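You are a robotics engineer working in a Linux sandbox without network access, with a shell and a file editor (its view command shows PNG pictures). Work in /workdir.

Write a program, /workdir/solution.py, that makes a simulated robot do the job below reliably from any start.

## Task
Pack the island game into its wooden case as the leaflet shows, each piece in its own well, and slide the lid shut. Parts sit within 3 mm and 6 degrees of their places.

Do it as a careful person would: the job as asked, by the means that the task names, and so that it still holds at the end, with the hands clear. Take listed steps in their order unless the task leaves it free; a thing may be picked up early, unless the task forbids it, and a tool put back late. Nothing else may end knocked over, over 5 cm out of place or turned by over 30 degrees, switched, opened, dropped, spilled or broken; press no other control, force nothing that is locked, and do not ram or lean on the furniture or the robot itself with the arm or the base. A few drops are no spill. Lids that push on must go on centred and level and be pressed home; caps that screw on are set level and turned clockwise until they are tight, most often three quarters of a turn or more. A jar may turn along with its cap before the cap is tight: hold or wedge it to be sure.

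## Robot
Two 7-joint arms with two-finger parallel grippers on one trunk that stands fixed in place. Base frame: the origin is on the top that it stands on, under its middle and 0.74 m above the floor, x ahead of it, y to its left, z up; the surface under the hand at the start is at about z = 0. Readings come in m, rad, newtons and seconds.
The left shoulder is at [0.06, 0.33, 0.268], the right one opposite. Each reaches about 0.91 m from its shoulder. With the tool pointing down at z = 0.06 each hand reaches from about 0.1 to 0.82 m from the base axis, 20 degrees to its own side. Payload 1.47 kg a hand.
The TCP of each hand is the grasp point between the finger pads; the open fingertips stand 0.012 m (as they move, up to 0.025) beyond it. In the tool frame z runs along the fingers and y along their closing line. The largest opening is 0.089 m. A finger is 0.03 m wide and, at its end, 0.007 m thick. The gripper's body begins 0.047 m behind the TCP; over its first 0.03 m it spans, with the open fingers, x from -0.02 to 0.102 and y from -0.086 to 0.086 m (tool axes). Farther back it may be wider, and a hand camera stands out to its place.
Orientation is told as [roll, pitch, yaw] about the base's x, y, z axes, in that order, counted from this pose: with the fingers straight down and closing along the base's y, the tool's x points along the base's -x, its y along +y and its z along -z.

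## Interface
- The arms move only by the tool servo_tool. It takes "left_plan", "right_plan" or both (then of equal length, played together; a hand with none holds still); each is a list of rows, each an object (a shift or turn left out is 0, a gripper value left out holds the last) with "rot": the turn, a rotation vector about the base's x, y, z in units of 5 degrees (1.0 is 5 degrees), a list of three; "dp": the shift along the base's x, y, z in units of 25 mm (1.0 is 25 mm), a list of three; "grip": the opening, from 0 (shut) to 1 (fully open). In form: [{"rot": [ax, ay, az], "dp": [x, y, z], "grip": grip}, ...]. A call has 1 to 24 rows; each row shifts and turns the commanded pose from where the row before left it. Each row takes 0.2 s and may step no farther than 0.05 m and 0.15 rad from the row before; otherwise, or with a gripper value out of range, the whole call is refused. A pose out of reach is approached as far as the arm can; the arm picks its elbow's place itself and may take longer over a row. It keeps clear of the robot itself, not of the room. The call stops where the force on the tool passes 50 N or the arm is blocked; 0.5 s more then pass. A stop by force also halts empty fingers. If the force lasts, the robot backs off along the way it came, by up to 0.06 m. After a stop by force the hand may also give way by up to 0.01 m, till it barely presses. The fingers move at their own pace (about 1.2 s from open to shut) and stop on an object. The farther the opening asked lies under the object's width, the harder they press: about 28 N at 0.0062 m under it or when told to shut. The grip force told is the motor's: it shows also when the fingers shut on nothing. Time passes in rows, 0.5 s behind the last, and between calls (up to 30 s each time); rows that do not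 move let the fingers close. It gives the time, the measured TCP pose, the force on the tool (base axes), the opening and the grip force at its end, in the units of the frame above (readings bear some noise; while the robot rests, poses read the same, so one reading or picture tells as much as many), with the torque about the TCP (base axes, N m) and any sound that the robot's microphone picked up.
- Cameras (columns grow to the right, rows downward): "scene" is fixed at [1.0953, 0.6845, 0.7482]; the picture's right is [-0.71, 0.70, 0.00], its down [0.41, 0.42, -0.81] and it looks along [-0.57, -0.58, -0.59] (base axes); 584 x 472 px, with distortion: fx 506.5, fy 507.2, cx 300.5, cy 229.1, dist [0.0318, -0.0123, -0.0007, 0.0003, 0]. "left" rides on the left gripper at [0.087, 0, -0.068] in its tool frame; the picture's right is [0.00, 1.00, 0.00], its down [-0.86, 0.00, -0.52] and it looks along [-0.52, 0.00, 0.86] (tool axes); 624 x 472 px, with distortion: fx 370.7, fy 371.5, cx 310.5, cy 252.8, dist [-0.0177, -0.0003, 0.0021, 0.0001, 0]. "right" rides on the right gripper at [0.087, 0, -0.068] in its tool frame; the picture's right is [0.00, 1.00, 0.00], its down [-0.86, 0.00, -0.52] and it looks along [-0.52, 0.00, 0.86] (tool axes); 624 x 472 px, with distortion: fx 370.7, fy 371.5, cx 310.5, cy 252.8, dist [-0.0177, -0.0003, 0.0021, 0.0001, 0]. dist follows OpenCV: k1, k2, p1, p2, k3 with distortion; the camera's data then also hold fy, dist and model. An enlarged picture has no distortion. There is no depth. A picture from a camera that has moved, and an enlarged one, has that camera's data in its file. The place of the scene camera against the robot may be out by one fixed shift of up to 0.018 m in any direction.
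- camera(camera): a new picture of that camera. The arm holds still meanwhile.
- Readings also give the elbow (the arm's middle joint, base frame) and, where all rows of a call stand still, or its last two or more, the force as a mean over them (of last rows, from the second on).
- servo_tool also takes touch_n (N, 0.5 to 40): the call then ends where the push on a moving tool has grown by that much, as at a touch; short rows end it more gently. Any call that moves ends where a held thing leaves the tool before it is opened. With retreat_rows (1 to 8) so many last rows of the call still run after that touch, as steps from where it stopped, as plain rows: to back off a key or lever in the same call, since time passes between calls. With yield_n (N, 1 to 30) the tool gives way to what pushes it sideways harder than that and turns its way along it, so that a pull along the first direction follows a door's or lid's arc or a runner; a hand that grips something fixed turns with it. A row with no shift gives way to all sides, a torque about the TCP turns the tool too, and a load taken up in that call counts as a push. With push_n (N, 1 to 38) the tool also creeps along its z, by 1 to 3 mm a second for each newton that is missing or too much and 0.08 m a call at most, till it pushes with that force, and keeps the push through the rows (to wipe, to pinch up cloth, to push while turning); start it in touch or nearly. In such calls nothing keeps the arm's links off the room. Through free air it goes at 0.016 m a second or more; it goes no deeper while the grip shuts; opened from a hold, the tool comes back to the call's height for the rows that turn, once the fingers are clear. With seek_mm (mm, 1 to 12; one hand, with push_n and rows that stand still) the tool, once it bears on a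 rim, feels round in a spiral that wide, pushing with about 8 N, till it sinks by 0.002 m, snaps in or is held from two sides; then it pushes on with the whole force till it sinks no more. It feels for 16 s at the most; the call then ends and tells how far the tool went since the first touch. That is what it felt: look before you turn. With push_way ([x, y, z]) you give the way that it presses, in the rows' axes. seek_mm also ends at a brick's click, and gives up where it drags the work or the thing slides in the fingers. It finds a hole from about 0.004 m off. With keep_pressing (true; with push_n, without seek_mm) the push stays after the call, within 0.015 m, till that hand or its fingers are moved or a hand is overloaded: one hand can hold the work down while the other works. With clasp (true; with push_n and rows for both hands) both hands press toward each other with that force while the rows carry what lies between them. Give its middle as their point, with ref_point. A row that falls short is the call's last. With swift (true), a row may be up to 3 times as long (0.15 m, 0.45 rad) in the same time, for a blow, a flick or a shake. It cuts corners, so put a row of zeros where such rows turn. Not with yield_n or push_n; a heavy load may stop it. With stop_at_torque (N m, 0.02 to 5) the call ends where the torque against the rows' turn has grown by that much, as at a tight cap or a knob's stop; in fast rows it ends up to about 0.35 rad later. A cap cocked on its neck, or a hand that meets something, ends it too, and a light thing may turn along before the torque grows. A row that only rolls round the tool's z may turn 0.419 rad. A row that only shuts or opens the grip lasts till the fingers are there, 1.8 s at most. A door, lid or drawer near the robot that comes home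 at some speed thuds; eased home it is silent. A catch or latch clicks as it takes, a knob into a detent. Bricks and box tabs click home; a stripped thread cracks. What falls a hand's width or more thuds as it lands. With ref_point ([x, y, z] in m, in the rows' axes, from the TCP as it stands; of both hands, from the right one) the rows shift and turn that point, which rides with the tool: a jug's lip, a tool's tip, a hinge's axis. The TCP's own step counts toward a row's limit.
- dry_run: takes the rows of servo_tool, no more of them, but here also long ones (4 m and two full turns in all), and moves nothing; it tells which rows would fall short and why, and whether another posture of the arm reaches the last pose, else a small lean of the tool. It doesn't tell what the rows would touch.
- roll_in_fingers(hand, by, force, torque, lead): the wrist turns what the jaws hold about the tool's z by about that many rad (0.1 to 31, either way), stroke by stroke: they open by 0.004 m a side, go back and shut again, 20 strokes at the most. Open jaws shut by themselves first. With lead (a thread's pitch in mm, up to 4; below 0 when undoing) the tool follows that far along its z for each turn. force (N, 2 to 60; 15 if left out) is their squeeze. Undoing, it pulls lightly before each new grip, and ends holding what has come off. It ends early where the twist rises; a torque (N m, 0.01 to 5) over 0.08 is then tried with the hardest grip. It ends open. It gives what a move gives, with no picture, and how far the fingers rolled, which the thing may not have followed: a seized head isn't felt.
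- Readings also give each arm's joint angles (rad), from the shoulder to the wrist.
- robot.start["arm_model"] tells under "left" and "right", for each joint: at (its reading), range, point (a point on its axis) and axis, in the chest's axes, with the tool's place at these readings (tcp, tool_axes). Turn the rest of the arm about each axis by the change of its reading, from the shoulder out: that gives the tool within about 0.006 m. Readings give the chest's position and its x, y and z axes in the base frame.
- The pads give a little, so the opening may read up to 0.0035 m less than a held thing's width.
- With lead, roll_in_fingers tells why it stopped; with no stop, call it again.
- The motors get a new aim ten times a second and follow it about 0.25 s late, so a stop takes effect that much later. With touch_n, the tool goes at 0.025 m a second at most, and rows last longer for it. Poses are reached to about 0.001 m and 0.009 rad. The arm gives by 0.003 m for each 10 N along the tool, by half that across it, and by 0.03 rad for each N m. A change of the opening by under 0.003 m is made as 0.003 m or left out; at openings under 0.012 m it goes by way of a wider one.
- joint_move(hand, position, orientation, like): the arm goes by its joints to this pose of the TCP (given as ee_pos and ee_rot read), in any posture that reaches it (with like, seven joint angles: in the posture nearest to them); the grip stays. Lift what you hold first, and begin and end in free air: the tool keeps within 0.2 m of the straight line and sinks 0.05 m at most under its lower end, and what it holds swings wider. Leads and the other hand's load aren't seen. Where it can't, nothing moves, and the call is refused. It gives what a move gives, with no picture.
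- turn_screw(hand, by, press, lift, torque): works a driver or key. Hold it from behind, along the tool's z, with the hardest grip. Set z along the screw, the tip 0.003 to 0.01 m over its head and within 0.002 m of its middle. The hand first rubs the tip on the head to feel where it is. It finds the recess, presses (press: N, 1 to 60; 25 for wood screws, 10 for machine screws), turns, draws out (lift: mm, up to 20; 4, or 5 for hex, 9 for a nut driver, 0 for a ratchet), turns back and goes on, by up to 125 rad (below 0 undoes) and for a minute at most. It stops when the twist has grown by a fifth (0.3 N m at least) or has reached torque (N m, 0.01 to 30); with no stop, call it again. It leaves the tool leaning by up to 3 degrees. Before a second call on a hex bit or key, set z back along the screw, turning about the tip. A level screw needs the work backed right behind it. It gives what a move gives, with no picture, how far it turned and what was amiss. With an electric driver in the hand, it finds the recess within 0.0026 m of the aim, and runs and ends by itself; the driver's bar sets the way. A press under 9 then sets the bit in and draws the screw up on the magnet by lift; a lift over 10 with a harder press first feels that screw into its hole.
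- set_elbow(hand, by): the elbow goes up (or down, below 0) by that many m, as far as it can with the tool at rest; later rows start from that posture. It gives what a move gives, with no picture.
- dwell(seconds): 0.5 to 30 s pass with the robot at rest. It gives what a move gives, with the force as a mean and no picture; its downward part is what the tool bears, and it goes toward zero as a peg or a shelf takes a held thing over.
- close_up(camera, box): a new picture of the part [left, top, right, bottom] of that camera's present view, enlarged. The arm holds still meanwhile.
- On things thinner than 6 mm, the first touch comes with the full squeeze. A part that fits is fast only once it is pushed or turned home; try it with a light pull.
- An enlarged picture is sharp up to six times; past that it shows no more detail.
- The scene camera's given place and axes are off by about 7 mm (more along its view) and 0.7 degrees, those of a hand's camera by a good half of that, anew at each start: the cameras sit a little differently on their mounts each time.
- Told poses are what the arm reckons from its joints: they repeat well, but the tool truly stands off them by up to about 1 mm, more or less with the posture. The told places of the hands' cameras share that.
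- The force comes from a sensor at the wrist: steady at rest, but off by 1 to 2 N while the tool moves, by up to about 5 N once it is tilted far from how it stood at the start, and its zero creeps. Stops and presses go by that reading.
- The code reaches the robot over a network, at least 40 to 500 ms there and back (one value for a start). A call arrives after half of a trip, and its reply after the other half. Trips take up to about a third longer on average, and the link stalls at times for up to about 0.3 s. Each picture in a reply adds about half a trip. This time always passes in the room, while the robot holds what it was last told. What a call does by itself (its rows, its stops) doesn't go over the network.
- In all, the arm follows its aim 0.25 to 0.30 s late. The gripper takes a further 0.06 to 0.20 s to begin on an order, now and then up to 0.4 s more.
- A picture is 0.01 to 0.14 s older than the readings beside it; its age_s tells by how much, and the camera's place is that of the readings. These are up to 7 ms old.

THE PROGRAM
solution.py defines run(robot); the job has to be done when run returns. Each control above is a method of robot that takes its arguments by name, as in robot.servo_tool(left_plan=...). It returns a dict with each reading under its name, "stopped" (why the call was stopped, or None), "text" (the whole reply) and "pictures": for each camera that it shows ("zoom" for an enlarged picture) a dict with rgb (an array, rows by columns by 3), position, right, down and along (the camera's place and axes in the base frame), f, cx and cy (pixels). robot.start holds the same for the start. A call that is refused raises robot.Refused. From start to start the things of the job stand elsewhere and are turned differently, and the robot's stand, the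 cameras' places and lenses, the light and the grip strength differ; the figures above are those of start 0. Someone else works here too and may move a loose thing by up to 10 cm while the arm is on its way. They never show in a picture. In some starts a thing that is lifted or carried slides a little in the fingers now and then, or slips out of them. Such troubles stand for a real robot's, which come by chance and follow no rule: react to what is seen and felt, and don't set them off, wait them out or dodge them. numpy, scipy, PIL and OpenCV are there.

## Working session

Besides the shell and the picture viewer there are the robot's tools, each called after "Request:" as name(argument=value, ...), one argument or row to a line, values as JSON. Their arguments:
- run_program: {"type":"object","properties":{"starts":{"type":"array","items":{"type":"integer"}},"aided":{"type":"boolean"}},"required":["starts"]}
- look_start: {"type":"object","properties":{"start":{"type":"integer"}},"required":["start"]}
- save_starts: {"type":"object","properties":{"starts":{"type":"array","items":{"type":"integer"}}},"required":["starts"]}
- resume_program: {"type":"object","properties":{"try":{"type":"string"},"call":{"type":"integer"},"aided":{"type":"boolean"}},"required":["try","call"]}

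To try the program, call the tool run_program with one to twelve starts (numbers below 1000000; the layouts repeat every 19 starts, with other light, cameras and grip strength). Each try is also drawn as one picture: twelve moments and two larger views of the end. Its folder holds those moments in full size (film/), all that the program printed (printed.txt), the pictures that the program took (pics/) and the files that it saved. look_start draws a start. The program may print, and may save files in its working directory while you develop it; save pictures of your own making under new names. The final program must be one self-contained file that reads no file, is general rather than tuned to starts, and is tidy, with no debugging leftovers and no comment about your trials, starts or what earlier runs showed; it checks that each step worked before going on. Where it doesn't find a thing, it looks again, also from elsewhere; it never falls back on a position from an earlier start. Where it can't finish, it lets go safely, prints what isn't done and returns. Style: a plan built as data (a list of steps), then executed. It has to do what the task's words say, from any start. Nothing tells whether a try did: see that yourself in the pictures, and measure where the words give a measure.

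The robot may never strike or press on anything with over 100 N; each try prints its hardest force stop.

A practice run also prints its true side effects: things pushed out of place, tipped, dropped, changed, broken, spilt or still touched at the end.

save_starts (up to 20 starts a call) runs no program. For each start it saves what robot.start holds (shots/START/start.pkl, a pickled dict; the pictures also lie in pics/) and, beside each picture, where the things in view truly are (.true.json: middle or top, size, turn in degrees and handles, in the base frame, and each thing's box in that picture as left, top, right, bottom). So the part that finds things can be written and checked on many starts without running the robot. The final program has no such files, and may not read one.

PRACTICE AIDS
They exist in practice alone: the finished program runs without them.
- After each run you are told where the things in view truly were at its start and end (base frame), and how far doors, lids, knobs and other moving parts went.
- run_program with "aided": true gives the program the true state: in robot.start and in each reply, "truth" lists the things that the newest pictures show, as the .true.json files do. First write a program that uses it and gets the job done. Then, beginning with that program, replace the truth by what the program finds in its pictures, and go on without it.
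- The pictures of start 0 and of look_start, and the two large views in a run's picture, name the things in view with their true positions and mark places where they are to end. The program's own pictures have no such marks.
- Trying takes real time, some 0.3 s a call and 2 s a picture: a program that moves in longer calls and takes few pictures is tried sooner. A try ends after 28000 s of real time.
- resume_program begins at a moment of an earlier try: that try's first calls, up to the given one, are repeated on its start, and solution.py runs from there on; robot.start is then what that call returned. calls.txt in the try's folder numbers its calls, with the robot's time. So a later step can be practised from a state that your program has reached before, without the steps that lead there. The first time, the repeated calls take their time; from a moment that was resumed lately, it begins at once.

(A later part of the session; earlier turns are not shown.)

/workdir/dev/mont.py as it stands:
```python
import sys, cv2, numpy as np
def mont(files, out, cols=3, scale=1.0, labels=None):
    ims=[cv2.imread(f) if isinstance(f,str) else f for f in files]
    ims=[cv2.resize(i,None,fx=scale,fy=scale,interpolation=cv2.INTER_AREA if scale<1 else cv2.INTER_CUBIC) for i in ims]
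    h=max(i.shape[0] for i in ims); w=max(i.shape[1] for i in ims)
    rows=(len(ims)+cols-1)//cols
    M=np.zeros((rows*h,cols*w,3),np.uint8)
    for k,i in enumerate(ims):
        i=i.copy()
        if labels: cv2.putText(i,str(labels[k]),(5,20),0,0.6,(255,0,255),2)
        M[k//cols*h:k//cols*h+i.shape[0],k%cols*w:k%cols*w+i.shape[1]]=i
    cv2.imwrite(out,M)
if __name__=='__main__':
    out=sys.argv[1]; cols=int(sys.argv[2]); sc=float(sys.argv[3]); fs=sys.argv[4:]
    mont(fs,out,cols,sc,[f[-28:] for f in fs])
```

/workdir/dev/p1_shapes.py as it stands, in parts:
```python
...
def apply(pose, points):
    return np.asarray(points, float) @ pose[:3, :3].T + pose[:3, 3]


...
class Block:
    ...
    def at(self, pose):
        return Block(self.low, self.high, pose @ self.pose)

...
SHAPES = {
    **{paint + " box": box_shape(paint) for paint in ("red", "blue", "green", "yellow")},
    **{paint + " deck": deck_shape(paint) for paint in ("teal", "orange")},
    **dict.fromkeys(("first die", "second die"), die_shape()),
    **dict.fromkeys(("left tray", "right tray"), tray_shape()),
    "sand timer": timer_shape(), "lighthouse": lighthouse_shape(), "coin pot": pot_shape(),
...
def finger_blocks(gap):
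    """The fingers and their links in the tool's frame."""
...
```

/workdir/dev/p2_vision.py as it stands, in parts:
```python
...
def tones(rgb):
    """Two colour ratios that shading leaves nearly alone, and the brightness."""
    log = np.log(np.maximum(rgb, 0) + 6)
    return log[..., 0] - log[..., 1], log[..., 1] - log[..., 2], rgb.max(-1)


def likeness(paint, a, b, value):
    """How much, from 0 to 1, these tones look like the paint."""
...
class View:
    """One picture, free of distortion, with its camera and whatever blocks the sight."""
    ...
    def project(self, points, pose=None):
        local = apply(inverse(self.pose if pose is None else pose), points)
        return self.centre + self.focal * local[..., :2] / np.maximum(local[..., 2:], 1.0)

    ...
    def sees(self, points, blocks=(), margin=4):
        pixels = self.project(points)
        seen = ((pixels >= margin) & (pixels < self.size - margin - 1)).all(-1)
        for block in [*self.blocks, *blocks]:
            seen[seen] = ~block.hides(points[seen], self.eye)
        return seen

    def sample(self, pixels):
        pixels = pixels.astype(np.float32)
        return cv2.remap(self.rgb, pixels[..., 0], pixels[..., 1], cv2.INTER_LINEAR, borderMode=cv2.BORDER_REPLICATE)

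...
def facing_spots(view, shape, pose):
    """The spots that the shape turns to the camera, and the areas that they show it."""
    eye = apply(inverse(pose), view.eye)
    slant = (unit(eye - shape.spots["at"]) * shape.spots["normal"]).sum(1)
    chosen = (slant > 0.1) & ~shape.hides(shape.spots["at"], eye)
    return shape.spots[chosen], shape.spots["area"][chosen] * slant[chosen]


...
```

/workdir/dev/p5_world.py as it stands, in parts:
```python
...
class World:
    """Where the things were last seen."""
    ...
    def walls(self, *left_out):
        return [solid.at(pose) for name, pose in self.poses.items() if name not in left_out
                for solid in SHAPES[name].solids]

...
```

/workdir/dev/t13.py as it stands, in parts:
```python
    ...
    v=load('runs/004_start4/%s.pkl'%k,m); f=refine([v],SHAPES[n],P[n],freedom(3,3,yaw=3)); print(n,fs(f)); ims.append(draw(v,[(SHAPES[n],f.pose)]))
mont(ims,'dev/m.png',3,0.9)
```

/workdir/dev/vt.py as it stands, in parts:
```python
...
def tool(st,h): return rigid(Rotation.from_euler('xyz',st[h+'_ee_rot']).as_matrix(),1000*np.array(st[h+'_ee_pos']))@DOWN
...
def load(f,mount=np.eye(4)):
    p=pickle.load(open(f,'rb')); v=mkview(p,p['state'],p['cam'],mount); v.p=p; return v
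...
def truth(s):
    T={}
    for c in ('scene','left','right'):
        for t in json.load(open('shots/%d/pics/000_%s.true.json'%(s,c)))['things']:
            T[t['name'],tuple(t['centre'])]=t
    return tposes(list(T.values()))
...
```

```bash
cd /workdir && cut -c1-220 runs/007_start0/log.txt
```

```text
#1 t4 l j (480.3 450.2 260.0 y-179.8 l0.3) F 0.0 -0.1 0.2 T 0.02 0.0 0.0 g88.9/0 q3 -0.04  
#2 t8 r j (489.0 -0.5 230.1 y-179.9 l19.4) F 0.6 -0.3 -0.1 T 0.05 0.09 0.02 g88.9/0 q3 0.02  
> spot case V3
 detect case V3 => [(504.1 8.3 3.7 y157.8 l0.0) e0.95 p0.97 s0.99 m0.96 (504.1 8.3 3.7 y-22.2 l0.0) e0.51 p0.40 s0.98 m0.47 (479.4 22.2 3.0 y67.9 l0.0) e0.27 p0.34 s0.99 m0.30 (443.0 91.0 3.0 y-26.0 l0.0) e0.23 p0.40 s0.
< spot True
#4 t12 r j (503.9 -18.4 183.5 y90.1 l6.1) F -0.3 0.0 0.1 T 0.0 -0.05 0.01 g88.9/0 q3 -0.02  
refit case [V5] (504.1 8.3 3.7 y157.8 l0.0) 6.00 False => (510.1 0.7 3.1 y157.9 l0.2) e0.91 p0.96 s0.99 m0.93
#6 t17 r j (503.9 34.5 183.0 y-90.2 l6.2) F -0.2 -0.3 0.0 T 0.05 -0.02 -0.01 g88.9/0 q3 0.02  
refit case [V7] (504.1 8.3 3.7 y157.8 l0.0) 6.00 False => (497.0 2.6 3.9 y157.8 l0.2) e0.89 p0.94 s0.97 m0.91
#8 t20 r j (530.4 8.3 183.6 y-180.0 l6.1) F 0.1 -0.3 -0.2 T 0.03 0.01 0.0 g88.9/0 q3 0.00  
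refit case [V9] (504.1 8.3 3.7 y157.8 l0.0) 6.00 False => (504.4 8.0 3.3 y157.8 l0.1) e0.94 p0.95 s0.97 m0.94
solve_mount => (array([ 5.2 , -0.34,  3.29,  0.04,  0.28,  0.03]), '[(503.5 1.5 0.0 y157.9 l0.0) 0.34]')
#10 t22 r j (488.4 -0.2 384.3 y180.0 l13.5) F -0.8 0.3 0.4 T -0.05 -0.12 0.0 g88.9/0 q3 0.06  
> spot leaflet V11
 detect leaflet V11 => [(238.2 7.7 0.0 y95.8 l0.0) e0.64 p0.75 s0.80 m0.67 (120.3 -203.3 0.0 y-178.5 l0.0) e0.39 p0.59 s0.75 m0.46 (130.5 21.8 0.0 y150.3 l0.0) e0.34 p0.55 s0.87 m0.41 (124.9 137.1 0.0 y110.7 l0.0) e0.31 
< spot True
refit leaflet [V11] (238.2 7.7 0.0 y95.8 l0.0) 10.00 => (238.2 7.7 0.0 y95.9 l0.0) e0.64 p0.75 s0.80 m0.68
#12 t25 r j (497.9 -319.3 328.4 y-179.9 l21.1) F 0.4 -0.3 0.0 T 0.04 0.06 0.01 g88.9/0 q3 -0.01  
> spot red box V13
 detect red box V13 => [(444.4 -284.7 18.0 y89.9 l0.0) e0.91 p0.81 s1.00 m0.87 (444.4 -284.7 18.0 y-90.0 l0.0) e0.68 p0.65 s1.00 m0.67 (449.2 -280.5 18.0 y1.3 l0.0) e0.51 p0.57 s1.00 m0.53 (444.6 -288.0 18.0 y-131.8 l0.0
< spot True
> spot blue box V13
 detect blue box V13 => [(442.2 -416.2 18.0 y89.2 l0.0) e0.92 p0.83 s1.00 m0.89 (442.2 -416.2 18.0 y-90.9 l0.0) e0.70 p0.70 s1.00 m0.70 (438.0 -420.7 18.0 y-179.1 l0.0) e0.51 p0.57 s1.00 m0.53 (443.0 -415.1 18.0 y20.7 l0
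< spot True
> spot green box V13
 detect green box V13 => [(445.6 -218.9 18.0 y89.0 l0.0) e0.94 p0.79 s1.00 m0.89 (445.6 -219.0 18.0 y-91.2 l0.0) e0.70 p0.66 s1.00 m0.69 (450.4 -223.8 18.0 y-179.5 l0.0) e0.55 p0.56 s1.00 m0.55 (445.1 -219.7 18.0 y155.7 
< spot True
> spot yellow box V13
 detect yellow box V13 => [(443.2 -350.7 18.0 y89.3 l0.0) e0.92 p0.82 s1.00 m0.89 (443.1 -350.7 18.0 y-90.8 l0.0) e0.68 p0.70 s1.00 m0.69 (442.7 -351.7 18.0 y21.4 l0.0) e0.45 p0.58 s1.00 m0.49 (446.0 -351.3 18.0 y152.6 l
< spot True
> spot teal deck V13
 detect teal deck V13 => [(530.4 -260.1 22.0 y-90.4 l0.0) e0.80 p1.00 s1.00 m0.87 (530.4 -260.1 22.0 y89.6 l0.0) e0.80 p1.00 s1.00 m0.87 (530.0 -291.3 22.0 y89.4 l0.0) e0.47 p0.58 s1.00 m0.50 (530.0 -291.3 22.0 y-90.6 l0
< spot True
> spot orange deck V13
 detect orange deck V13 => [(552.7 -116.5 22.0 y-35.3 l0.0) e0.32 p0.53 s0.84 m0.39 (552.7 -116.5 22.0 y144.7 l0.0) e0.32 p0.53 s0.84 m0.39 (708.5 -32.9 22.0 y-80.8 l0.0) e0.16 p0.57 s0.48 m0.30 (708.5 -32.9 22.0 y99.2 l
< spot False
> spot sand timer V13
 detect sand timer V13 => [(614.6 -386.3 12.0 y-90.9 l0.0) e0.88 p0.88 s1.00 m0.88 (614.6 -386.3 12.0 y89.1 l0.0) e0.88 p0.88 s1.00 m0.88 (578.2 -77.7 32.0 y-139.6 l0.0) e0.42 p0.40 s0.42 m0.41 (578.2 -77.7 32.0 y40.4 l0
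< spot True
> spot lighthouse V13
 detect lighthouse V13 => [(617.1 -221.7 20.5 y80.1 l0.0) e0.92 p0.70 s1.00 m0.85 (617.1 -221.7 20.5 y-159.9 l0.0) e0.92 p0.70 s1.00 m0.85 (617.1 -221.7 20.5 y140.1 l0.0) e0.92 p0.70 s1.00 m0.85 (617.1 -221.7 20.5 y-99.9
< spot True
> spot first die V13
 detect first die V13 => [(616.7 -287.7 10.0 y-89.8 l0.0) e0.87 p0.94 s1.00 m0.89 (616.7 -287.4 10.0 y88.2 l0.0) e0.86 p0.95 s1.00 m0.89 (616.7 -287.5 10.0 y-1.7 l0.0) e0.84 p0.97 s1.00 m0.89 (616.6 -287.5 10.0 y177.8 l0
< spot True
find_tray => [(530.0 -317.4 0.0 y-1.0 l0.0) 1.024695]
#14 t44 r j (537.5 -323.2 279.2 y140.0 l21.2) F 0.7 -0.1 -0.2 T 0.01 0.09 -0.02 g88.9/0 q3 0.01  
> spot orange deck V15
 detect orange deck V15 => [(718.5 -95.2 22.0 y-90.4 l0.0) e0.33 p0.54 s0.44 m0.40 (718.5 -95.2 22.0 y89.6 l0.0) e0.33 p0.54 s0.44 m0.40 (462.1 -89.6 22.0 y-178.5 l0.0) e0.28 p0.46 s0.61 m0.34 (462.1 -89.6 22.0 y1.5 l0.0
< spot False
find_tray => [(530.0 -317.4 0.0 y-1.0 l0.0) 1.0101128]
#16 t48 r j (537.2 -311.8 279.0 y-139.9 l21.2) F 0.7 -0.8 -0.1 T 0.1 0.09 0.05 g88.9/0 q3 -0.01  
> spot orange deck V17
 detect orange deck V17 => [(528.1 -108.5 22.0 y157.5 l0.0) e0.25 p0.41 s0.71 m0.31 (528.1 -108.5 22.0 y-22.5 l0.0) e0.25 p0.41 s0.71 m0.31 (544.3 -113.3 22.0 y-166.5 l0.0) e0.25 p0.39 s0.65 m0.29 (544.3 -113.3 22.0 y13.
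< spot False
find_tray => [(528.0 -317.4 0.0 y-1.0 l0.0) 1.024695]
> find orange deck
 #18 t52 r j (488.6 0.3 229.7 y-179.9 l19.2) F 0.3 -0.4 -0.4 T 0.06 0.04 0.02 g88.9/0 q3 0.02  
 detect orange deck V19 [(0.0 0.0 0.0 y0.0 l0.0) (0.0 0.0 0.0 y0.0 l90.0) (0.0 0.0 0.0 y0.0 l90.0) (0.0 0.0 0.0 y-180.0 l0.0)] => [(568.3 12.6 54.0 y121.6 l90.0) e0.51 p0.38 s1.00 m0.47 (588.1 16.2 42.0 y157.7 l180.0) e0
 > inspect orange deck (568.3 12.6 54.0 y121.6 l90.0)
  #20 t56 r j (568.3 -7.3 160.1 y90.0 l0.7) F -0.1 0.1 -0.4 T -0.02 -0.03 0.0 g88.9/0 q3 -0.00  
  #22 t60 r j (568.4 33.0 159.9 y-90.0 l0.8) F -0.2 0.0 -0.4 T -0.01 -0.03 0.0 g88.9/0 q3 0.03  
  #24 t63 r j (588.8 12.4 159.8 y-180.0 l0.7) F -0.2 0.2 -0.3 T -0.03 -0.02 0.0 g88.9/0 q3 -0.02  
  detect orange deck V21 [(0.0 0.0 0.0 y0.0 l0.0) (0.0 0.0 0.0 y0.0 l90.0) (0.0 0.0 0.0 y0.0 l90.0) (0.0 0.0 0.0 y-180.0 l0.0)] => []
  detect orange deck V23 [(0.0 0.0 0.0 y0.0 l0.0) (0.0 0.0 0.0 y0.0 l90.0) (0.0 0.0 0.0 y0.0 l90.0) (0.0 0.0 0.0 y-180.0 l0.0)] => []
  detect orange deck V25 [(0.0 0.0 0.0 y0.0 l0.0) (0.0 0.0 0.0 y0.0 l90.0) (0.0 0.0 0.0 y0.0 l90.0) (0.0 0.0 0.0 y-180.0 l0.0)] => [(590.7 17.2 42.0 y-22.6 l180.0) e0.50 p0.29 s0.78 m0.43 (590.7 17.2 42.0 y157.4 l180.0) 
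  refit orange deck [V21 V23 V25] (568.3 12.6 54.0 y121.6 l90.0) 4.00 False => (570.5 14.5 53.0 y-21.2 l94.1) e0.25 p0.14 s1.00 m0.21
  refit orange deck [V21 V23 V25] (590.7 17.2 42.0 y157.4 l0.0) 4.00 False => (593.1 15.9 38.1 y-23.2 l178.5) e0.36 p0.22 s0.76 m0.32
  refit orange deck [V21 V23 V25] (590.7 17.2 42.0 y-22.6 l0.0) 4.00 False => (593.1 15.9 38.1 y156.8 l178.5) e0.36 p0.22 s0.76 m0.32
  refit orange deck [V21 V23 V25] (593.1 15.9 38.1 y156.8 l1.5) 2.00 False => (595.2 15.1 37.9 y-23.2 l178.6) e0.39 p0.22 s0.60 m0.33
 < inspect False
 #26 t67 r j (489.0 -320.5 230.3 y180.0 l19.1) F 0.4 -0.3 -0.4 T 0.05 0.04 0.01 g88.9/0 q3 0.00  
 detect orange deck V27 [(0.0 0.0 0.0 y0.0 l0.0) (0.0 0.0 0.0 y0.0 l90.0) (0.0 0.0 0.0 y0.0 l90.0) (0.0 0.0 0.0 y-180.0 l0.0)] => [(559.9 -133.0 34.0 y-0.4 l90.0) e0.28 p0.55 s0.84 m0.37 (559.9 -133.0 34.0 y179.6 l90.0) 
 #28 t69 r j (480.2 -450.6 260.3 y-179.9 l0.1) F -0.5 0.2 0.4 T -0.03 -0.08 0.0 g88.9/0 q3 -0.03  
 #29 t71 l j (488.9 380.2 229.8 y179.8 l19.1) F -0.1 0.0 0.2 T 0.01 -0.01 0.0 g88.9/0 q3 0.03  
 detect orange deck V30 [(0.0 0.0 0.0 y0.0 l0.0) (0.0 0.0 0.0 y0.0 l90.0) (0.0 0.0 0.0 y0.0 l90.0) (0.0 0.0 0.0 y-180.0 l0.0)] => []
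 #31 t72 l j (479.7 450.1 260.1 y-179.8 l0.0) F -0.2 -0.3 0.4 T 0.05 -0.04 -0.01 g88.9/0 q3 -0.04  
 #32 t75 r j (510.7 -84.0 285.5 y110.0 l6.0) F -0.4 -0.2 -0.2 T 0.02 -0.06 0.0 g88.9/0 q3 0.10  
 detect orange deck V33 [(0.0 0.0 0.0 y0.0 l0.0) (0.0 0.0 0.0 y0.0 l90.0) (0.0 0.0 0.0 y0.0 l90.0) (0.0 0.0 0.0 y-180.0 l0.0)] => [(716.3 41.5 22.0 y-90.2 l180.0) e0.34 p0.56 s1.00 m0.42 (716.3 41.5 22.0 y89.8 l180.0) e0
 #34 t80 r j (511.2 -403.8 285.5 y110.0 l6.3) F -0.3 -0.1 0.3 T 0.02 -0.05 0.0 g88.9/0 q3 -0.01  
 detect orange deck V35 [(0.0 0.0 0.0 y0.0 l0.0) (0.0 0.0 0.0 y0.0 l90.0) (0.0 0.0 0.0 y0.0 l90.0) (0.0 0.0 0.0 y-180.0 l0.0)] => [(550.5 -122.4 22.0 y-19.2 l0.0) e0.30 p0.63 s1.00 m0.41 (550.5 -122.4 22.0 y160.8 l0.0) e
 #36 t84 r j (480.3 -449.9 260.2 y179.9 l0.2) F -0.1 -0.3 -0.2 T 0.04 -0.02 0.0 g88.9/0 q3 -0.05  
 #37 t86 l j (510.7 295.1 285.3 y109.9 l6.1) F -0.3 0.1 0.1 T -0.01 -0.05 -0.01 g88.9/0 q3 0.05  
 detect orange deck V38 [(0.0 0.0 0.0 y0.0 l0.0) (0.0 0.0 0.0 y0.0 l90.0) (0.0 0.0 0.0 y0.0 l90.0) (0.0 0.0 0.0 y-180.0 l0.0)] => [(724.6 293.4 22.0 y89.6 l0.0) e0.27 p0.83 s1.00 m0.45 (724.6 293.4 22.0 y-90.4 l0.0) e0.2
 > inspect orange deck (724.6 293.4 22.0 y89.6 l0.0)
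  #39 t92 l j (724.6 273.2 129.2 y89.8 l0.6) F 0.0 -0.2 0.5 T 0.03 -0.01 -0.01 g88.9/0 q3 0.02  
  #41 t97 l j (724.7 313.9 128.0 y-90.0 l0.8) F -0.2 -0.1 0.5 T 0.02 -0.04 0.01 g88.9/0 q3 -0.03  
  #43 t100 l j (744.2 293.3 127.9 y-180.0 l0.7) F -0.2 -0.1 0.4 T 0.01 -0.04 0.0 g88.9/0 q3 0.01  
  detect orange deck V40 [(0.0 0.0 0.0 y0.0 l0.0) (0.0 0.0 0.0 y0.0 l90.0) (0.0 0.0 0.0 y0.0 l90.0) (0.0 0.0 0.0 y-180.0 l0.0)] => [(724.5 323.5 22.0 y90.0 l0.0) e0.47 p0.66 s1.00 m0.54 (724.5 323.5 22.0 y-90.0 l0.0) e0.
  detect orange deck V42 [(0.0 0.0 0.0 y0.0 l0.0) (0.0 0.0 0.0 y0.0 l90.0) (0.0 0.0 0.0 y0.0 l90.0) (0.0 0.0 0.0 y-180.0 l0.0)] => []
  detect orange deck V44 [(0.0 0.0 0.0 y0.0 l0.0) (0.0 0.0 0.0 y0.0 l90.0) (0.0 0.0 0.0 y0.0 l90.0) (0.0 0.0 0.0 y-180.0 l0.0)] => []
  refit orange deck [V40 V42 V44] (724.6 293.4 22.0 y89.6 l0.0) 4.00 False => (722.1 293.3 27.9 y91.2 l2.3) e0.38 p0.20 s1.00 m0.32
  refit orange deck [V40 V42 V44] (724.5 323.5 22.0 y90.0 l0.0) 4.00 False => (721.2 323.0 22.5 y89.7 l7.5) e0.34 p0.21 s1.00 m0.30
  refit orange deck [V40 V42 V44] (724.5 323.5 22.0 y-90.0 l0.0) 4.00 False => (721.2 323.0 22.5 y-90.3 l7.5) e0.34 p0.21 s1.00 m0.30
  refit orange deck [V40 V42 V44] (722.1 293.3 27.9 y91.2 l2.3) 2.00 False => (722.4 293.3 28.4 y90.0 l1.8) e0.35 p0.19 s1.00 m0.30
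 < inspect False
 #45 t103 l j (479.4 450.0 260.4 y-179.9 l0.3) F -0.3 -0.1 0.7 T 0.01 -0.05 0.0 g88.9/0 q3 -0.09  
 #46 t106 r j (511.7 82.9 285.7 y-109.9 l6.4) F -0.2 -0.3 -0.1 T 0.04 -0.02 -0.01 g88.9/0 q3 0.00  
 detect orange deck V47 [(0.0 0.0 0.0 y0.0 l0.0) (0.0 0.0 0.0 y0.0 l90.0) (0.0 0.0 0.0 y0.0 l90.0) (0.0 0.0 0.0 y-180.0 l0.0)] => []
 #48 t109 r j (511.5 -234.5 285.5 y-110.1 l6.2) F -0.2 -0.1 0.1 T 0.01 -0.02 0.0 g88.9/0 q3 -0.01  
 detect orange deck V49 [(0.0 0.0 0.0 y0.0 l0.0) (0.0 0.0 0.0 y0.0 l90.0) (0.0 0.0 0.0 y0.0 l90.0) (0.0 0.0 0.0 y-180.0 l0.0)] => [(514.9 -351.0 39.0 y-0.3 l90.0) e0.50 p0.37 s1.00 m0.46 (514.9 -351.0 39.0 y179.7 l90.0) 
 > inspect orange deck (514.9 -351.0 39.0 y-0.3 l90.0)
  #50 t114 r j (515.8 -370.5 145.3 y89.9 l0.8) F 0.2 0.1 0.1 T -0.02 0.03 0.0 g88.9/0 q3 -0.11  
  #52 t119 r j (514.9 -330.9 145.4 y-90.0 l0.8) F 0.0 0.2 0.0 T -0.02 0.01 0.0 g88.9/0 q3 0.03  
  #54 t122 r j (534.9 -351.1 144.9 y179.7 l0.9) F -0.3 0.1 0.3 T -0.02 -0.03 -0.01 g88.9/0 q3 -0.06  
  detect orange deck V51 [(0.0 0.0 0.0 y0.0 l0.0) (0.0 0.0 0.0 y0.0 l90.0) (0.0 0.0 0.0 y0.0 l90.0) (0.0 0.0 0.0 y-180.0 l0.0)] => []
  detect orange deck V53 [(0.0 0.0 0.0 y0.0 l0.0) (0.0 0.0 0.0 y0.0 l90.0) (0.0 0.0 0.0 y0.0 l90.0) (0.0 0.0 0.0 y-180.0 l0.0)] => [(515.9 -351.2 39.0 y1.5 l90.0) e0.35 p0.38 s1.00 m0.36 (515.9 -351.2 39.0 y-178.5 l90.0)
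  detect orange deck V55 [(0.0 0.0 0.0 y0.0 l0.0) (0.0 0.0 0.0 y0.0 l90.0) (0.0 0.0 0.0 y0.0 l90.0) (0.0 0.0 0.0 y-180.0 l0.0)] => [(528.3 -376.0 27.0 y88.8 l0.0) e0.74 p0.53 s1.00 m0.67 (528.3 -376.0 27.0 y-91.2 l0.0) e
  refit orange deck [V51 V53 V55] (514.9 -351.0 39.0 y-0.3 l90.0) 4.00 False => (515.8 -351.4 38.0 y144.9 l90.3) e0.31 p0.28 s1.00 m0.30
  refit orange deck [V51 V53 V55] (515.9 -351.2 39.0 y1.5 l90.0) 4.00 False => (515.9 -351.5 38.0 y139.9 l90.3) e0.31 p0.28 s1.00 m0.30
  refit orange deck [V51 V53 V55] (515.9 -351.2 39.0 y-178.5 l90.0) 4.00 False => (515.9 -351.5 38.0 y-40.1 l90.3) e0.31 p0.28 s1.00 m0.30
  refit orange deck [V51 V53 V55] (528.3 -376.0 27.0 y88.8 l0.0) 4.00 False => (528.3 -376.0 26.8 y89.1 l0.3) e0.72 p0.36 s1.00 m0.60
  refit orange deck [V51 V53 V55] (528.3 -376.0 27.0 y-91.2 l0.0) 4.00 False => (528.3 -376.0 26.8 y-90.9 l0.3) e0.72 p0.36 s1.00 m0.60
  refit orange deck [V51 V53 V55] (528.3 -376.0 26.8 y-90.9 l0.3) 2.00 False => (528.3 -376.0 26.8 y-90.9 l0.3) e0.72 p0.36 s1.00 m0.60
 < inspect True
#56 t126 r j (480.0 -450.3 260.2 y179.9 l0.1) F 0.0 -0.2 0.3 T 0.02 0.0 0.0 g88.9/0 q3 -0.03  
#57 t128 l j (504.2 -24.7 179.3 y90.0 l6.1) F -0.1 -0.3 0.5 T 0.06 -0.03 0.0 g88.9/0 q3 0.02  
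refit case [V58] (503.5 1.5 0.0 y157.9 l0.0) 6.00 False => (505.2 -5.5 10.0 y158.2 l0.0) e0.90 p0.93 s0.99 m0.91
#59 t134 l j (503.7 27.7 179.2 y-90.0 l6.3) F -0.4 -0.5 0.5 T 0.07 -0.07 -0.01 g88.9/0 q3 -0.05  
refit case [V60] (503.5 1.5 0.0 y157.9 l0.0) 6.00 False => (501.7 8.4 10.3 y158.1 l0.0) e0.92 p0.91 s0.97 m0.92
#61 t137 l j (529.9 1.6 179.3 y-179.9 l6.3) F -0.3 -0.4 0.3 T 0.06 -0.05 0.01 g88.9/0 q3 0.01  
refit case [V62] (503.5 1.5 0.0 y157.9 l0.0) 6.00 False => (510.2 2.9 10.1 y158.1 l0.1) e0.94 p0.91 s0.96 m0.93
solve_mount => (array([ 1.23,  1.87, 11.86, -0.03,  0.09,  0.04]), '[(503.4 1.3 0.0 y158.1 l0.0) 0.26]')
#63 t140 l j (498.5 320.6 328.6 y179.8 l21.0) F -0.4 -0.4 0.5 T 0.06 -0.04 0.01 g88.9/0 q3 -0.01  
> spot lid V64
 detect lid V64 => [(403.0 370.9 11.7 y-26.2 l0.0) e0.92 p0.91 s1.00 m0.92 (403.9 405.8 10.8 y153.7 l0.0) e0.45 p0.64 s0.96 m0.51 (330.2 366.2 17.8 y-116.2 l0.0) e0.25 p0.46 s0.96 m0.32 (411.2 355.9 18.3 y8.7 l0.0) e0.17
< spot True
> spot coin pot V64
 detect coin pot V64 => [(642.0 207.3 16.5 y-59.9 l0.0) e0.95 p0.89 s1.00 m0.93 (642.0 207.3 16.5 y-149.9 l0.0) e0.95 p0.89 s1.00 m0.93 (642.0 207.3 16.5 y79.3 l0.0) e0.95 p0.89 s1.00 m0.93 (642.0 207.3 16.5 y169.3 l0.0)
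< spot True
> spot second die V64
 detect second die V64 => [(641.5 288.4 10.0 y-0.7 l0.0) e0.89 p0.92 s1.00 m0.90 (641.6 288.4 10.0 y89.2 l0.0) e0.86 p0.90 s1.00 m0.87 (641.6 288.4 10.0 y-92.2 l0.0) e0.84 p0.90 s1.00 m0.86 (641.6 288.4 10.0 y-90.9 l0.0)
< spot True
find_tray => [(540.0 289.3 0.0 y0.0 l0.0) 0.9033078]
> carry case [[(0.0 81.0 50.8 y-0.0 l0.0) 8 30] [(0.0 81.0 50.8 y180.0 l0.0) 8 30] [(-0.0 -81.0 50.8 y180.0 l0.0) 8 30] [(-0.0 -81.0 50.8 y-0.0 l0.0) 8 30]] [left right] (480.0 0.0 0.0 y90.0 l0.0) [10 28 45 62]
 > take left case [(0.0 81.0 50.8 y-0.0 l0.0) 8 30]
  #65 t146 l j (474.3 -72.8 100.6 y158.2 l0.1) F -0.5 -0.4 0.4 T 0.07 -0.09 -0.01 g88.9/0 q3 0.02  
  #66 t148 l s (473.4 -73.9 100.3 y158.2 l0.1) F -0.5 -0.5 0.6 T 0.08 -0.08 0.0 g30.4/0 q3 0.02  
  > follow case V67
   refit case [V67] (503.4 1.3 0.0 y158.1 l0.0) 3.00 => (503.6 1.7 0.0 y158.1 l0.0) e0.91 p0.95 s0.53 m0.92
  < follow True
  #68 t150 l s (473.2 -73.2 92.3 y158.2 l0.1) F -0.3 -0.4 0.4 T 0.06 -0.06 0.0 g30.4/0 q3 0.02  
  #69 t152 l s (473.2 -73.5 50.3 y158.2 l0.1) F -0.2 -0.3 0.3 T 0.04 -0.04 0.0 g30.4/0 q3 0.02 {'touch_n': 5} 
  refit case [V70] (503.6 1.7 0.0 y158.1 l0.0) 1.50 => (503.3 1.9 0.0 y158.2 l0.0) e0.93 p0.88 s0.26 m0.79
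  #71 t154 l s (473.3 -73.4 50.6 y158.2 l0.1) F -0.3 -0.1 0.3 T -0.02 -0.2 0.04 g8.1/28 q3 0.02  
 #72 t156 l s (473.6 -73.4 78.6 y158.3 l0.3) F 0.3 0.3 -4.8 T -0.38 0.17 0.0 g8.1/28 q3 0.02  
 #73 t156 l j (461.5 -74.4 78.8 y158.2 l0.2) F -0.1 -0.1 -5.2 T -0.39 0.14 -0.02 g8.1/28 q3 0.03  
 #74 t157 l j (450.1 -75.7 78.9 y158.2 l0.2) F -0.3 -0.2 -5.2 T -0.36 0.11 -0.01 g8.1/28 q3 0.03  
 #75 t159 l j (422.5 -57.7 77.9 y135.9 l0.3) F -0.4 -0.2 -5.1 T -0.28 0.25 0.0 g8.1/28 q3 0.04  
 #76 t160 l j (404.9 -32.3 78.0 y113.1 l0.4) F 0.0 -1.3 -4.8 T -0.1 0.4 -0.07 g8.1/28 q3 0.02  
 #77 t161 l j (398.6 0.3 78.8 y90.3 l0.4) F -0.2 -0.7 -4.8 T 0.02 0.38 -0.04 g8.1/28 q3 0.07  
< carry left
> put_down left (480.0 0.0 0.0 y90.0 l0.0)
 #78 t163 l s (398.7 -0.8 55.4 y90.0 l0.3) F -0.3 -0.3 -4.8 T 0.06 0.37 -0.01 g8.1/27 q3 0.07 {'touch_n': 4} 
 #79 t165 l s (399.0 0.1 50.7 y89.6 l0.5) F -0.5 -0.1 -4.4 T 0.0 0.29 0.02 g8.1/28 q3 0.04 {'touch_n': 3} 4 (left hand): the force on the tool changed by as much as was asked
 > release left 10
  #80 t166 l s (399.3 -0.2 50.9 y89.6 l0.4) F -0.3 -0.3 0.4 T 0.05 -0.06 -0.01 g17.7/0 q3 0.05  
 #81 t167 l s (399.8 0.4 100.3 y89.6 l0.4) F -0.3 -0.1 0.1 T 0.01 -0.04 -0.02 g17.7/0 q3 0.06  
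#82 t170 l j (494.0 -0.2 181.3 y-179.8 l11.1) F -0.3 -0.3 0.3 T 0.04 -0.04 0.01 g17.7/0 q3 -0.03  
#83 t171 l s (493.7 0.3 181.1 y-179.9 l11.0) F -0.4 -0.4 0.2 T 0.06 -0.05 0.01 g88.9/0 q3 -0.03  
> follow case V84
 refit case [V84] (480.0 0.0 0.0 y90.0 l0.0) 3.00 => (480.4 -1.6 0.0 y89.5 l0.0) e0.96 p0.95 s0.97 m0.96
< follow True
POSE case (480.4 -1.6 0.0 y89.5 l0.0)
POSE leaflet (238.2 7.7 0.0 y95.9 l0.0)
POSE red box (444.4 -284.7 23.0 y89.9 l0.0)
POSE blue box (442.2 -416.2 23.0 y89.2 l0.0)
POSE green box (445.6 -218.9 23.0 y89.0 l0.0)
POSE yellow box (443.2 -350.7 23.0 y89.3 l0.0)
POSE teal deck (530.4 -260.1 27.0 y-90.4 l0.0)
POSE sand timer (614.6 -386.3 17.0 y-90.9 l0.0)
POSE lighthouse (617.1 -221.7 25.5 y80.1 l0.0)
POSE first die (616.7 -287.7 15.0 y0.2 l0.0)
POSE right tray (530.0 -317.4 0.0 y-1.0 l0.0)
POSE orange deck (528.3 -376.0 27.0 y89.1 l0.0)
POSE lid (403.0 370.9 11.7 y-26.2 l0.0)
POSE coin pot (642.0 207.3 21.5 y-59.9 l0.0)
POSE second die (641.5 288.4 15.0 y-0.7 l0.0)
POSE left tray (540.0 289.3 0.0 y0.0 l0.0)
```

View /workdir/runs/007_start0/film.png

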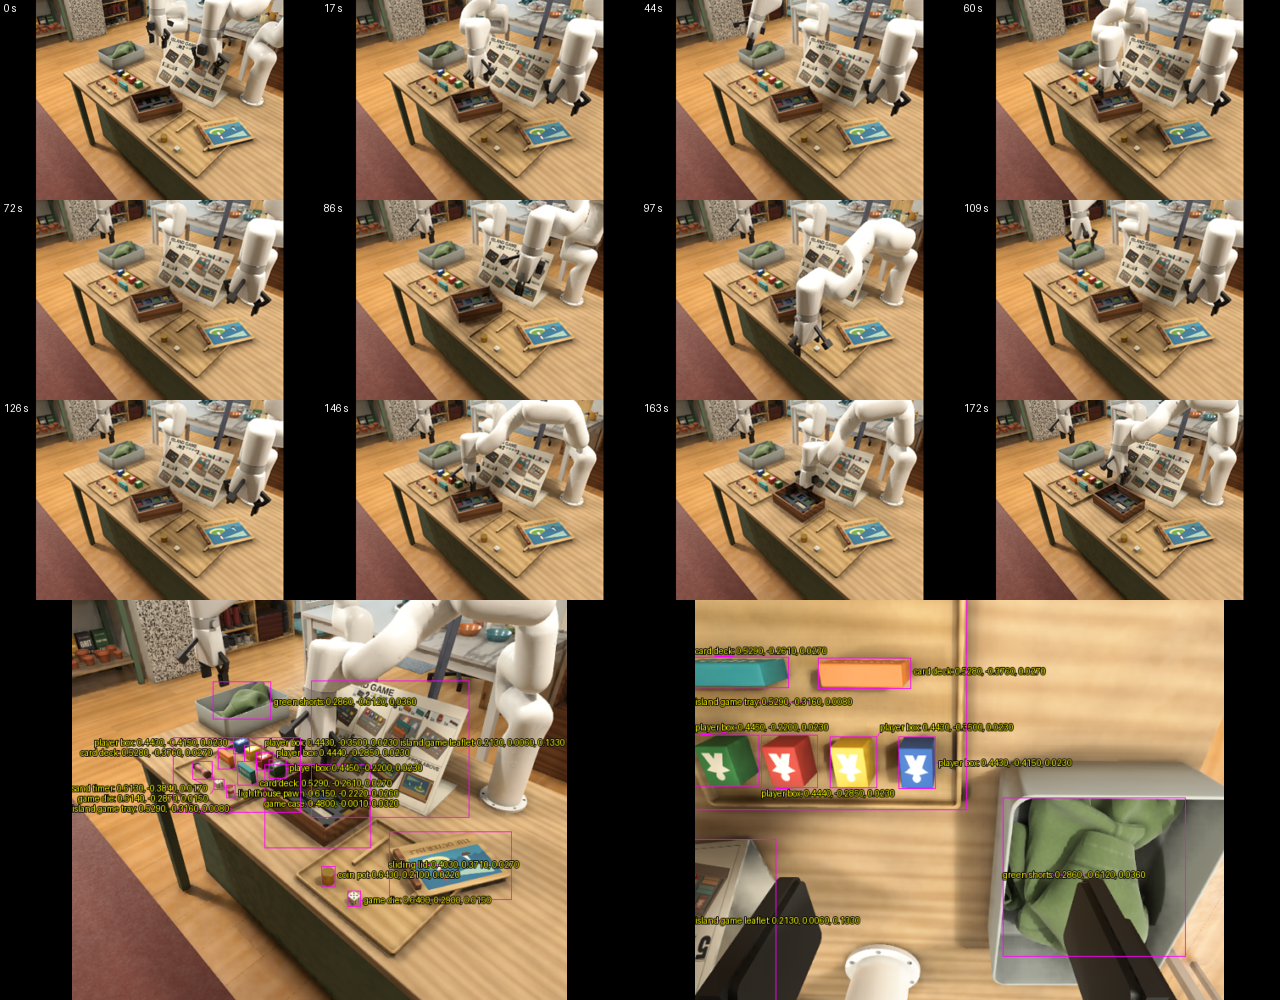

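```bash
cd /workdir && cat >> dev/vt.py <<'E'
def runviews(d,final=True):
    """{call number: View} with the last mount; also start and calls."""
    start,calls=pickle.load(open(d+'/calls.pkl','rb'))
    st=dict(start); last=[c[3] for c in calls if c[3]][-1]; V={}
    for i,(n,k,r,s) in enumerate(calls):
        if r is None: continue
        if n in('camera','close_up'):
            h=k['camera']; m,g,l=(last if final else s)['hands'][h]
            v=View(r['pictures'][h if n=='camera' else 'zoom'],m,[b.at(tool(st,h)) for b in finger_blocks(1000*st[h+'_finger_gap'])],g)
            v.h=h; v.tool=tool(st,h); v.snap=s; v.truth=r.get('truth'); v.raw=r['pictures'][h if n=='camera' else 'zoom']['rgb']; v.st=dict(st); V[i+1]=v
        else: st.update(r)
    return V,start,calls
E
cat > dev/t16.py <<'E'
from vt import *
for s in (0,1,9):
    V,start,calls=runviews('runs/007_start%d'%s); T=truth(s)
    W=World(); W.poses.update(T)
    print(s,[c[3] for c in calls if c[3]][-1]['hands']['right'][1])
    for name in sys.argv[1:]:
      for n,v in V.items():
        sh=SHAPES[name]; sp,ar=facing_spots(v,sh,T[name]); P=apply(T[name],sp['at']); ok=v.sees(P,W.walls(name))
        if ok.sum()<10: continue
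        o=[]
        for p in np.unique(sp['paint']):
          for top in (1,0):
            m=ok&(sp['paint']==p)&((sp['normal'][:,2]>.7)==top)
            if m.sum()>3:
                rgb=np.median(v.sample(v.project(P[m])[None])[0],0); a,b,val=tones(rgb); o.append('%s %s %.2f %.2f %3d L%.1f'%(p,'top' if top else 'side',a,b,val,likeness(p,a,b,val)))
        print(' ',name,n,' | '.join(o))
E
python3 dev/t16.py "orange deck"; grep -v '^ *#' runs/007_start9/log.txt | cut -c1-150 | grep -v "orange" | head -70
```

```text
0 [0.98108147 1.         1.0309132 ]
  orange deck 13 orange top 0.17 0.45 249 L0.0
  orange deck 15 cream side 0.31 0.37 208 L0.5 | orange top 0.24 0.48 249 L0.0 | orange side 0.47 0.55 219 L1.0
  orange deck 17 cream side 0.29 0.34 211 L0.8 | orange top 0.22 0.43 249 L0.0 | orange side 0.45 0.55 213 L1.0
  orange deck 27 orange top 0.16 0.44 249 L0.0
  orange deck 35 orange top 0.11 0.47 249 L0.0 | orange side 0.43 0.70 248 L1.0
  orange deck 49 orange top 0.16 0.36 249 L0.0 | orange side 0.63 0.81 187 L1.0
  orange deck 51 orange top 0.23 0.46 249 L0.0 | orange side 0.58 0.79 237 L1.0
  orange deck 53 orange top 0.07 0.30 249 L0.0 | orange side 0.65 0.91 199 L1.0
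  orange deck 55 cream side 0.15 0.27 202 L1.0 | orange top 0.21 0.52 249 L0.0 | orange side 0.62 0.90 221 L1.0
1 [0.97134619 1.         0.9961179 ]
  orange deck 17 orange top 0.33 0.45 230 L0.3
  orange deck 19 cream side 0.33 0.39 186 L0.3 | orange top 0.29 0.45 247 L0.1 | orange side 0.49 0.58 195 L1.0
  orange deck 21 cream side 0.30 0.36 185 L0.7 | orange top 0.30 0.41 247 L0.0 | orange side 0.48 0.60 190 L1.0
  orange deck 25 orange top 0.33 0.43 237 L0.2
  orange deck 33 orange top 0.29 0.44 247 L0.0 | orange side 0.51 0.70 208 L1.0
  orange deck 47 orange top 0.25 0.36 247 L0.0 | orange side 0.64 0.91 174 L1.0
  orange deck 59 orange top 0.33 0.44 246 L0.2
  orange deck 61 orange top 0.33 0.45 247 L0.3
  orange deck 63 orange top 0.31 0.40 238 L0.0 | orange side 0.58 0.72 177 L1.0
  orange deck 67 orange top 0.28 0.43 247 L0.0
  orange deck 75 orange top 0.32 0.44 247 L0.2 | orange side 0.49 0.71 202 L1.0
  orange deck 89 orange top 0.29 0.36 238 L0.0 | orange side 0.64 0.90 158 L1.0
9 [0.98186257 1.         1.04003671]
  orange deck 13 cream side 0.19 0.29 188 L1.0 | orange top 0.24 0.39 249 L0.0 | orange side 0.49 0.61 197 L1.0
  orange deck 15 cream side 0.22 0.32 180 L1.0 | orange top 0.26 0.39 238 L0.0 | orange side 0.43 0.55 182 L1.0
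  orange deck 17 cream side 0.20 0.29 184 L1.0 | orange top 0.25 0.36 241 L0.0 | orange side 0.46 0.58 186 L1.0
  orange deck 27 cream side 0.15 0.27 165 L1.0 | orange top 0.26 0.38 236 L0.0 | orange side 0.56 0.69 181 L1.0
  orange deck 47 cream side 0.20 0.30 158 L1.0 | orange top 0.26 0.38 215 L0.0 | orange side 0.50 0.63 167 L1.0
  orange deck 61 cream side 0.17 0.26 186 L1.0 | orange top 0.24 0.34 247 L0.0 | orange side 0.47 0.61 190 L1.0
  orange deck 63 orange top 0.23 0.31 249 L0.0 | orange side 0.59 0.90 215 L1.0
  orange deck 65 orange top 0.16 0.28 249 L0.0 | orange side 0.62 0.88 187 L1.0
  orange deck 67 cream side 0.12 0.24 165 L1.0 | orange top 0.45 0.62 249 L1.0 | orange side 0.63 0.99 183 L1.0
> spot case V3
 detect case V3 => [(428.1 -54.3 0.5 y-78.5 l0.0) e0.96 p0.96 s0.89 m0.96 (428.1 -54.2 0.5 y101.5 l0.0) e0.41 p0.43 s0.91 m0.42 (382.8 -80.3 3.6 y61.8
< spot True
refit case [V5] (428.1 -54.3 0.5 y-78.5 l0.0) 6.00 False => (435.5 -53.0 1.1 y-78.4 l0.2) e0.94 p0.96 s0.99 m0.95
refit case [V7] (428.1 -54.3 0.5 y-78.5 l0.0) 6.00 False => (429.0 -62.4 0.5 y-78.6 l0.1) e0.98 p0.94 s0.98 m0.97
refit case [V9] (428.1 -54.3 0.5 y-78.5 l0.0) 6.00 False => (428.3 -54.5 1.4 y-78.4 l0.1) e0.92 p0.96 s0.95 m0.93
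solve_mount => (array([ 3.25, -4.33, -1.27,  0.03, -0.  ,  0.07]), '[(432.3 -57.7 0.0 y-78.5 l0.0) 0.39]')
> spot leaflet V11
 detect leaflet V11 => [(206.6 -25.5 -0.0 y90.8 l0.0) e0.66 p0.80 s0.85 m0.71 (128.9 132.0 0.0 y120.8 l0.0) e0.34 p0.68 s0.80 m0.45 (147.8 -213.7 0.0 
< spot True
refit leaflet [V11] (206.6 -25.5 -0.0 y90.8 l0.0) 10.00 => (206.5 -25.5 -0.0 y90.8 l0.0) e0.67 p0.80 s0.85 m0.71
> spot red box V13
 detect red box V13 => [(364.8 -338.1 18.0 y91.9 l0.0) e0.96 p0.80 s1.00 m0.91 (364.8 -338.1 18.0 y-88.1 l0.0) e0.73 p0.66 s1.00 m0.70 (365.5 -341.5 1
< spot True
> spot blue box V13
 detect blue box V13 => [(368.3 -469.9 18.0 y91.8 l0.0) e0.96 p0.80 s1.00 m0.90 (368.4 -469.9 18.0 y-88.2 l0.0) e0.72 p0.71 s1.00 m0.72 (370.7 -468.8 
< spot True
> spot green box V13
 detect green box V13 => [(363.2 -272.2 18.0 y92.0 l0.0) e0.97 p0.71 s1.00 m0.88 (363.2 -272.2 18.0 y-87.9 l0.0) e0.73 p0.61 s1.00 m0.69 (484.7 -74.6 
< spot True
> spot yellow box V13
 detect yellow box V13 => [(366.7 -403.9 18.0 y91.9 l0.0) e1.00 p0.72 s1.00 m0.91 (366.8 -403.9 18.0 y-88.1 l0.0) e0.73 p0.62 s1.00 m0.70 (372.2 -408.
< spot True
> spot teal deck V13
 detect teal deck V13 => [(450.1 -310.3 22.0 y91.8 l0.0) e0.69 p0.80 s1.00 m0.73 (450.1 -310.3 22.0 y-88.2 l0.0) e0.69 p0.80 s1.00 m0.73 (453.3 -311.7
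< spot True
< spot False
> spot sand timer V13
 detect sand timer V13 => [(539.5 -432.5 12.0 y-88.5 l0.0) e0.91 p0.93 s1.00 m0.91 (539.5 -432.5 12.0 y91.5 l0.0) e0.91 p0.93 s1.00 m0.91 (664.8 -279.
< spot True
> spot lighthouse V13
 detect lighthouse V13 => [(535.2 -267.8 20.5 y29.8 l0.0) e0.87 p0.67 s1.00 m0.80 (535.2 -267.8 20.5 y89.8 l0.0) e0.87 p0.67 s1.00 m0.80 (535.2 -267.8
< spot True
> spot first die V13
 detect first die V13 => [(536.9 -333.4 10.0 y92.7 l0.0) e0.96 p1.00 s1.00 m0.97 (536.9 -333.5 10.0 y2.2 l0.0) e0.95 p1.00 s1.00 m0.97 (536.9 -333.5 1
< spot True
find_tray => [(453.6 -366.6 0.0 y2.0 l0.0) 1.024695]
< spot False
find_tray => [(453.6 -366.6 0.0 y1.0 l0.0) 1.024695]
< spot False
find_tray => [(453.6 -366.6 0.0 y1.0 l0.0) 1.024695]
 < inspect False
 < inspect False
 < inspect False
 < inspect False
 < inspect True
refit case [V70] (432.3 -57.7 0.0 y-78.5 l0.0) 6.00 False => (436.7 -64.2 11.2 y-78.1 l0.4) e0.93 p0.87 s0.98 m0.91
refit case [V72] (432.3 -57.7 0.0 y-78.5 l0.0) 6.00 False => (428.0 -50.8 11.6 y-78.2 l0.4) e0.99 p0.89 s0.97 m0.96
refit case [V74] (432.3 -57.7 0.0 y-78.5 l0.0) 6.00 False => (439.6 -53.5 11.9 y-78.2 l0.4) e0.91 p0.85 s0.96 m0.89
solve_mount => (array([ 3.17,  1.6 , 13.19,  0.05,  0.24,  0.1 ]), '[(432.4 -57.6 0.0 y-78.2 l0.0) 0.32]')
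> spot lid V76
 detect lid V76 => [(346.0 363.3 13.7 y26.1 l0.0) e0.81 p0.83 s0.97 m0.82 (318.0 385.9 12.0 y-154.0 l0.0) e0.53 p0.64 s0.78 m0.57 (303.5 300.4 17.0 y-
< spot True
> spot coin pot V76
 detect coin pot V76 => [(564.0 204.2 16.5 y90.8 l0.0) e0.95 p0.99 s1.00 m0.96 (564.0 204.2 16.5 y-179.2 l0.0) e0.95 p0.99 s1.00 m0.96 (564.0 204.2 16
< spot True
> spot second die V76
 detect second die V76 => [(568.2 285.4 10.0 y176.9 l0.0) e0.98 p1.00 s1.00 m0.99 (568.2 285.5 10.0 y-2.9 l0.0) e0.98 p1.00 s1.00 m0.98 (568.2 285.5 1
< spot True
find_tray => [(479.5 290.5 0.0 y-3.0 l0.0) 0.86576796]
> carry case [[(0.0 81.0 50.8 y-0.0 l0.0) 8 30] [(0.0 81.0 50.8 y180.0 l0.0) 8 30] [(-0.0 -81.0 50.8 y180.0 l0.0) 8 30] [(-0.0 -81.0 50.8 y-0.0 l0.0) 
 > take right case [(-0.0 -81.0 50.8 y180.0 l0.0) 8 30]
  > follow case V80
   refit case [V80] (432.4 -57.6 0.0 y-78.2 l0.0) 3.00 => (433.0 -57.6 0.0 y-78.5 l0.0) e0.94 p0.90 s0.56 m0.93
  < follow True
  refit case [V83] (433.0 -57.6 0.0 y-78.5 l0.0) 1.50 => (433.2 -57.4 0.0 y-78.6 l0.0) e0.98 p0.88 s0.26 m0.82
< carry right
> put_down right (480.0 0.0 0.0 y90.0 l0.0)
 > release right 10
> follow case V101
```

```bash
cd /workdir && cat > dev/show.py <<'E'
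from vt import *
d=sys.argv[1]; V,start,calls=runviews(d); ims=[]
sc=float(sys.argv[2])
for a in sys.argv[3:]:
    n=int(a); im=V[n].raw[:,:,::-1].copy(); cv2.putText(im,a,(5,20),0,.7,(0,255,0),2); ims.append(cv2.resize(im,None,fx=sc,fy=sc))
c=2 if len(ims)<=4 else 3
while len(ims)%c: ims.append(ims[0]*0)
cv2.imwrite('dev/m.png',np.vstack([np.hstack(ims[i:i+c]) for i in range(0,len(ims),c)]))
E
python3 dev/show.py runs/007_start0 0.8 13 15 35 53 55 64
```

```text
(no output)
```

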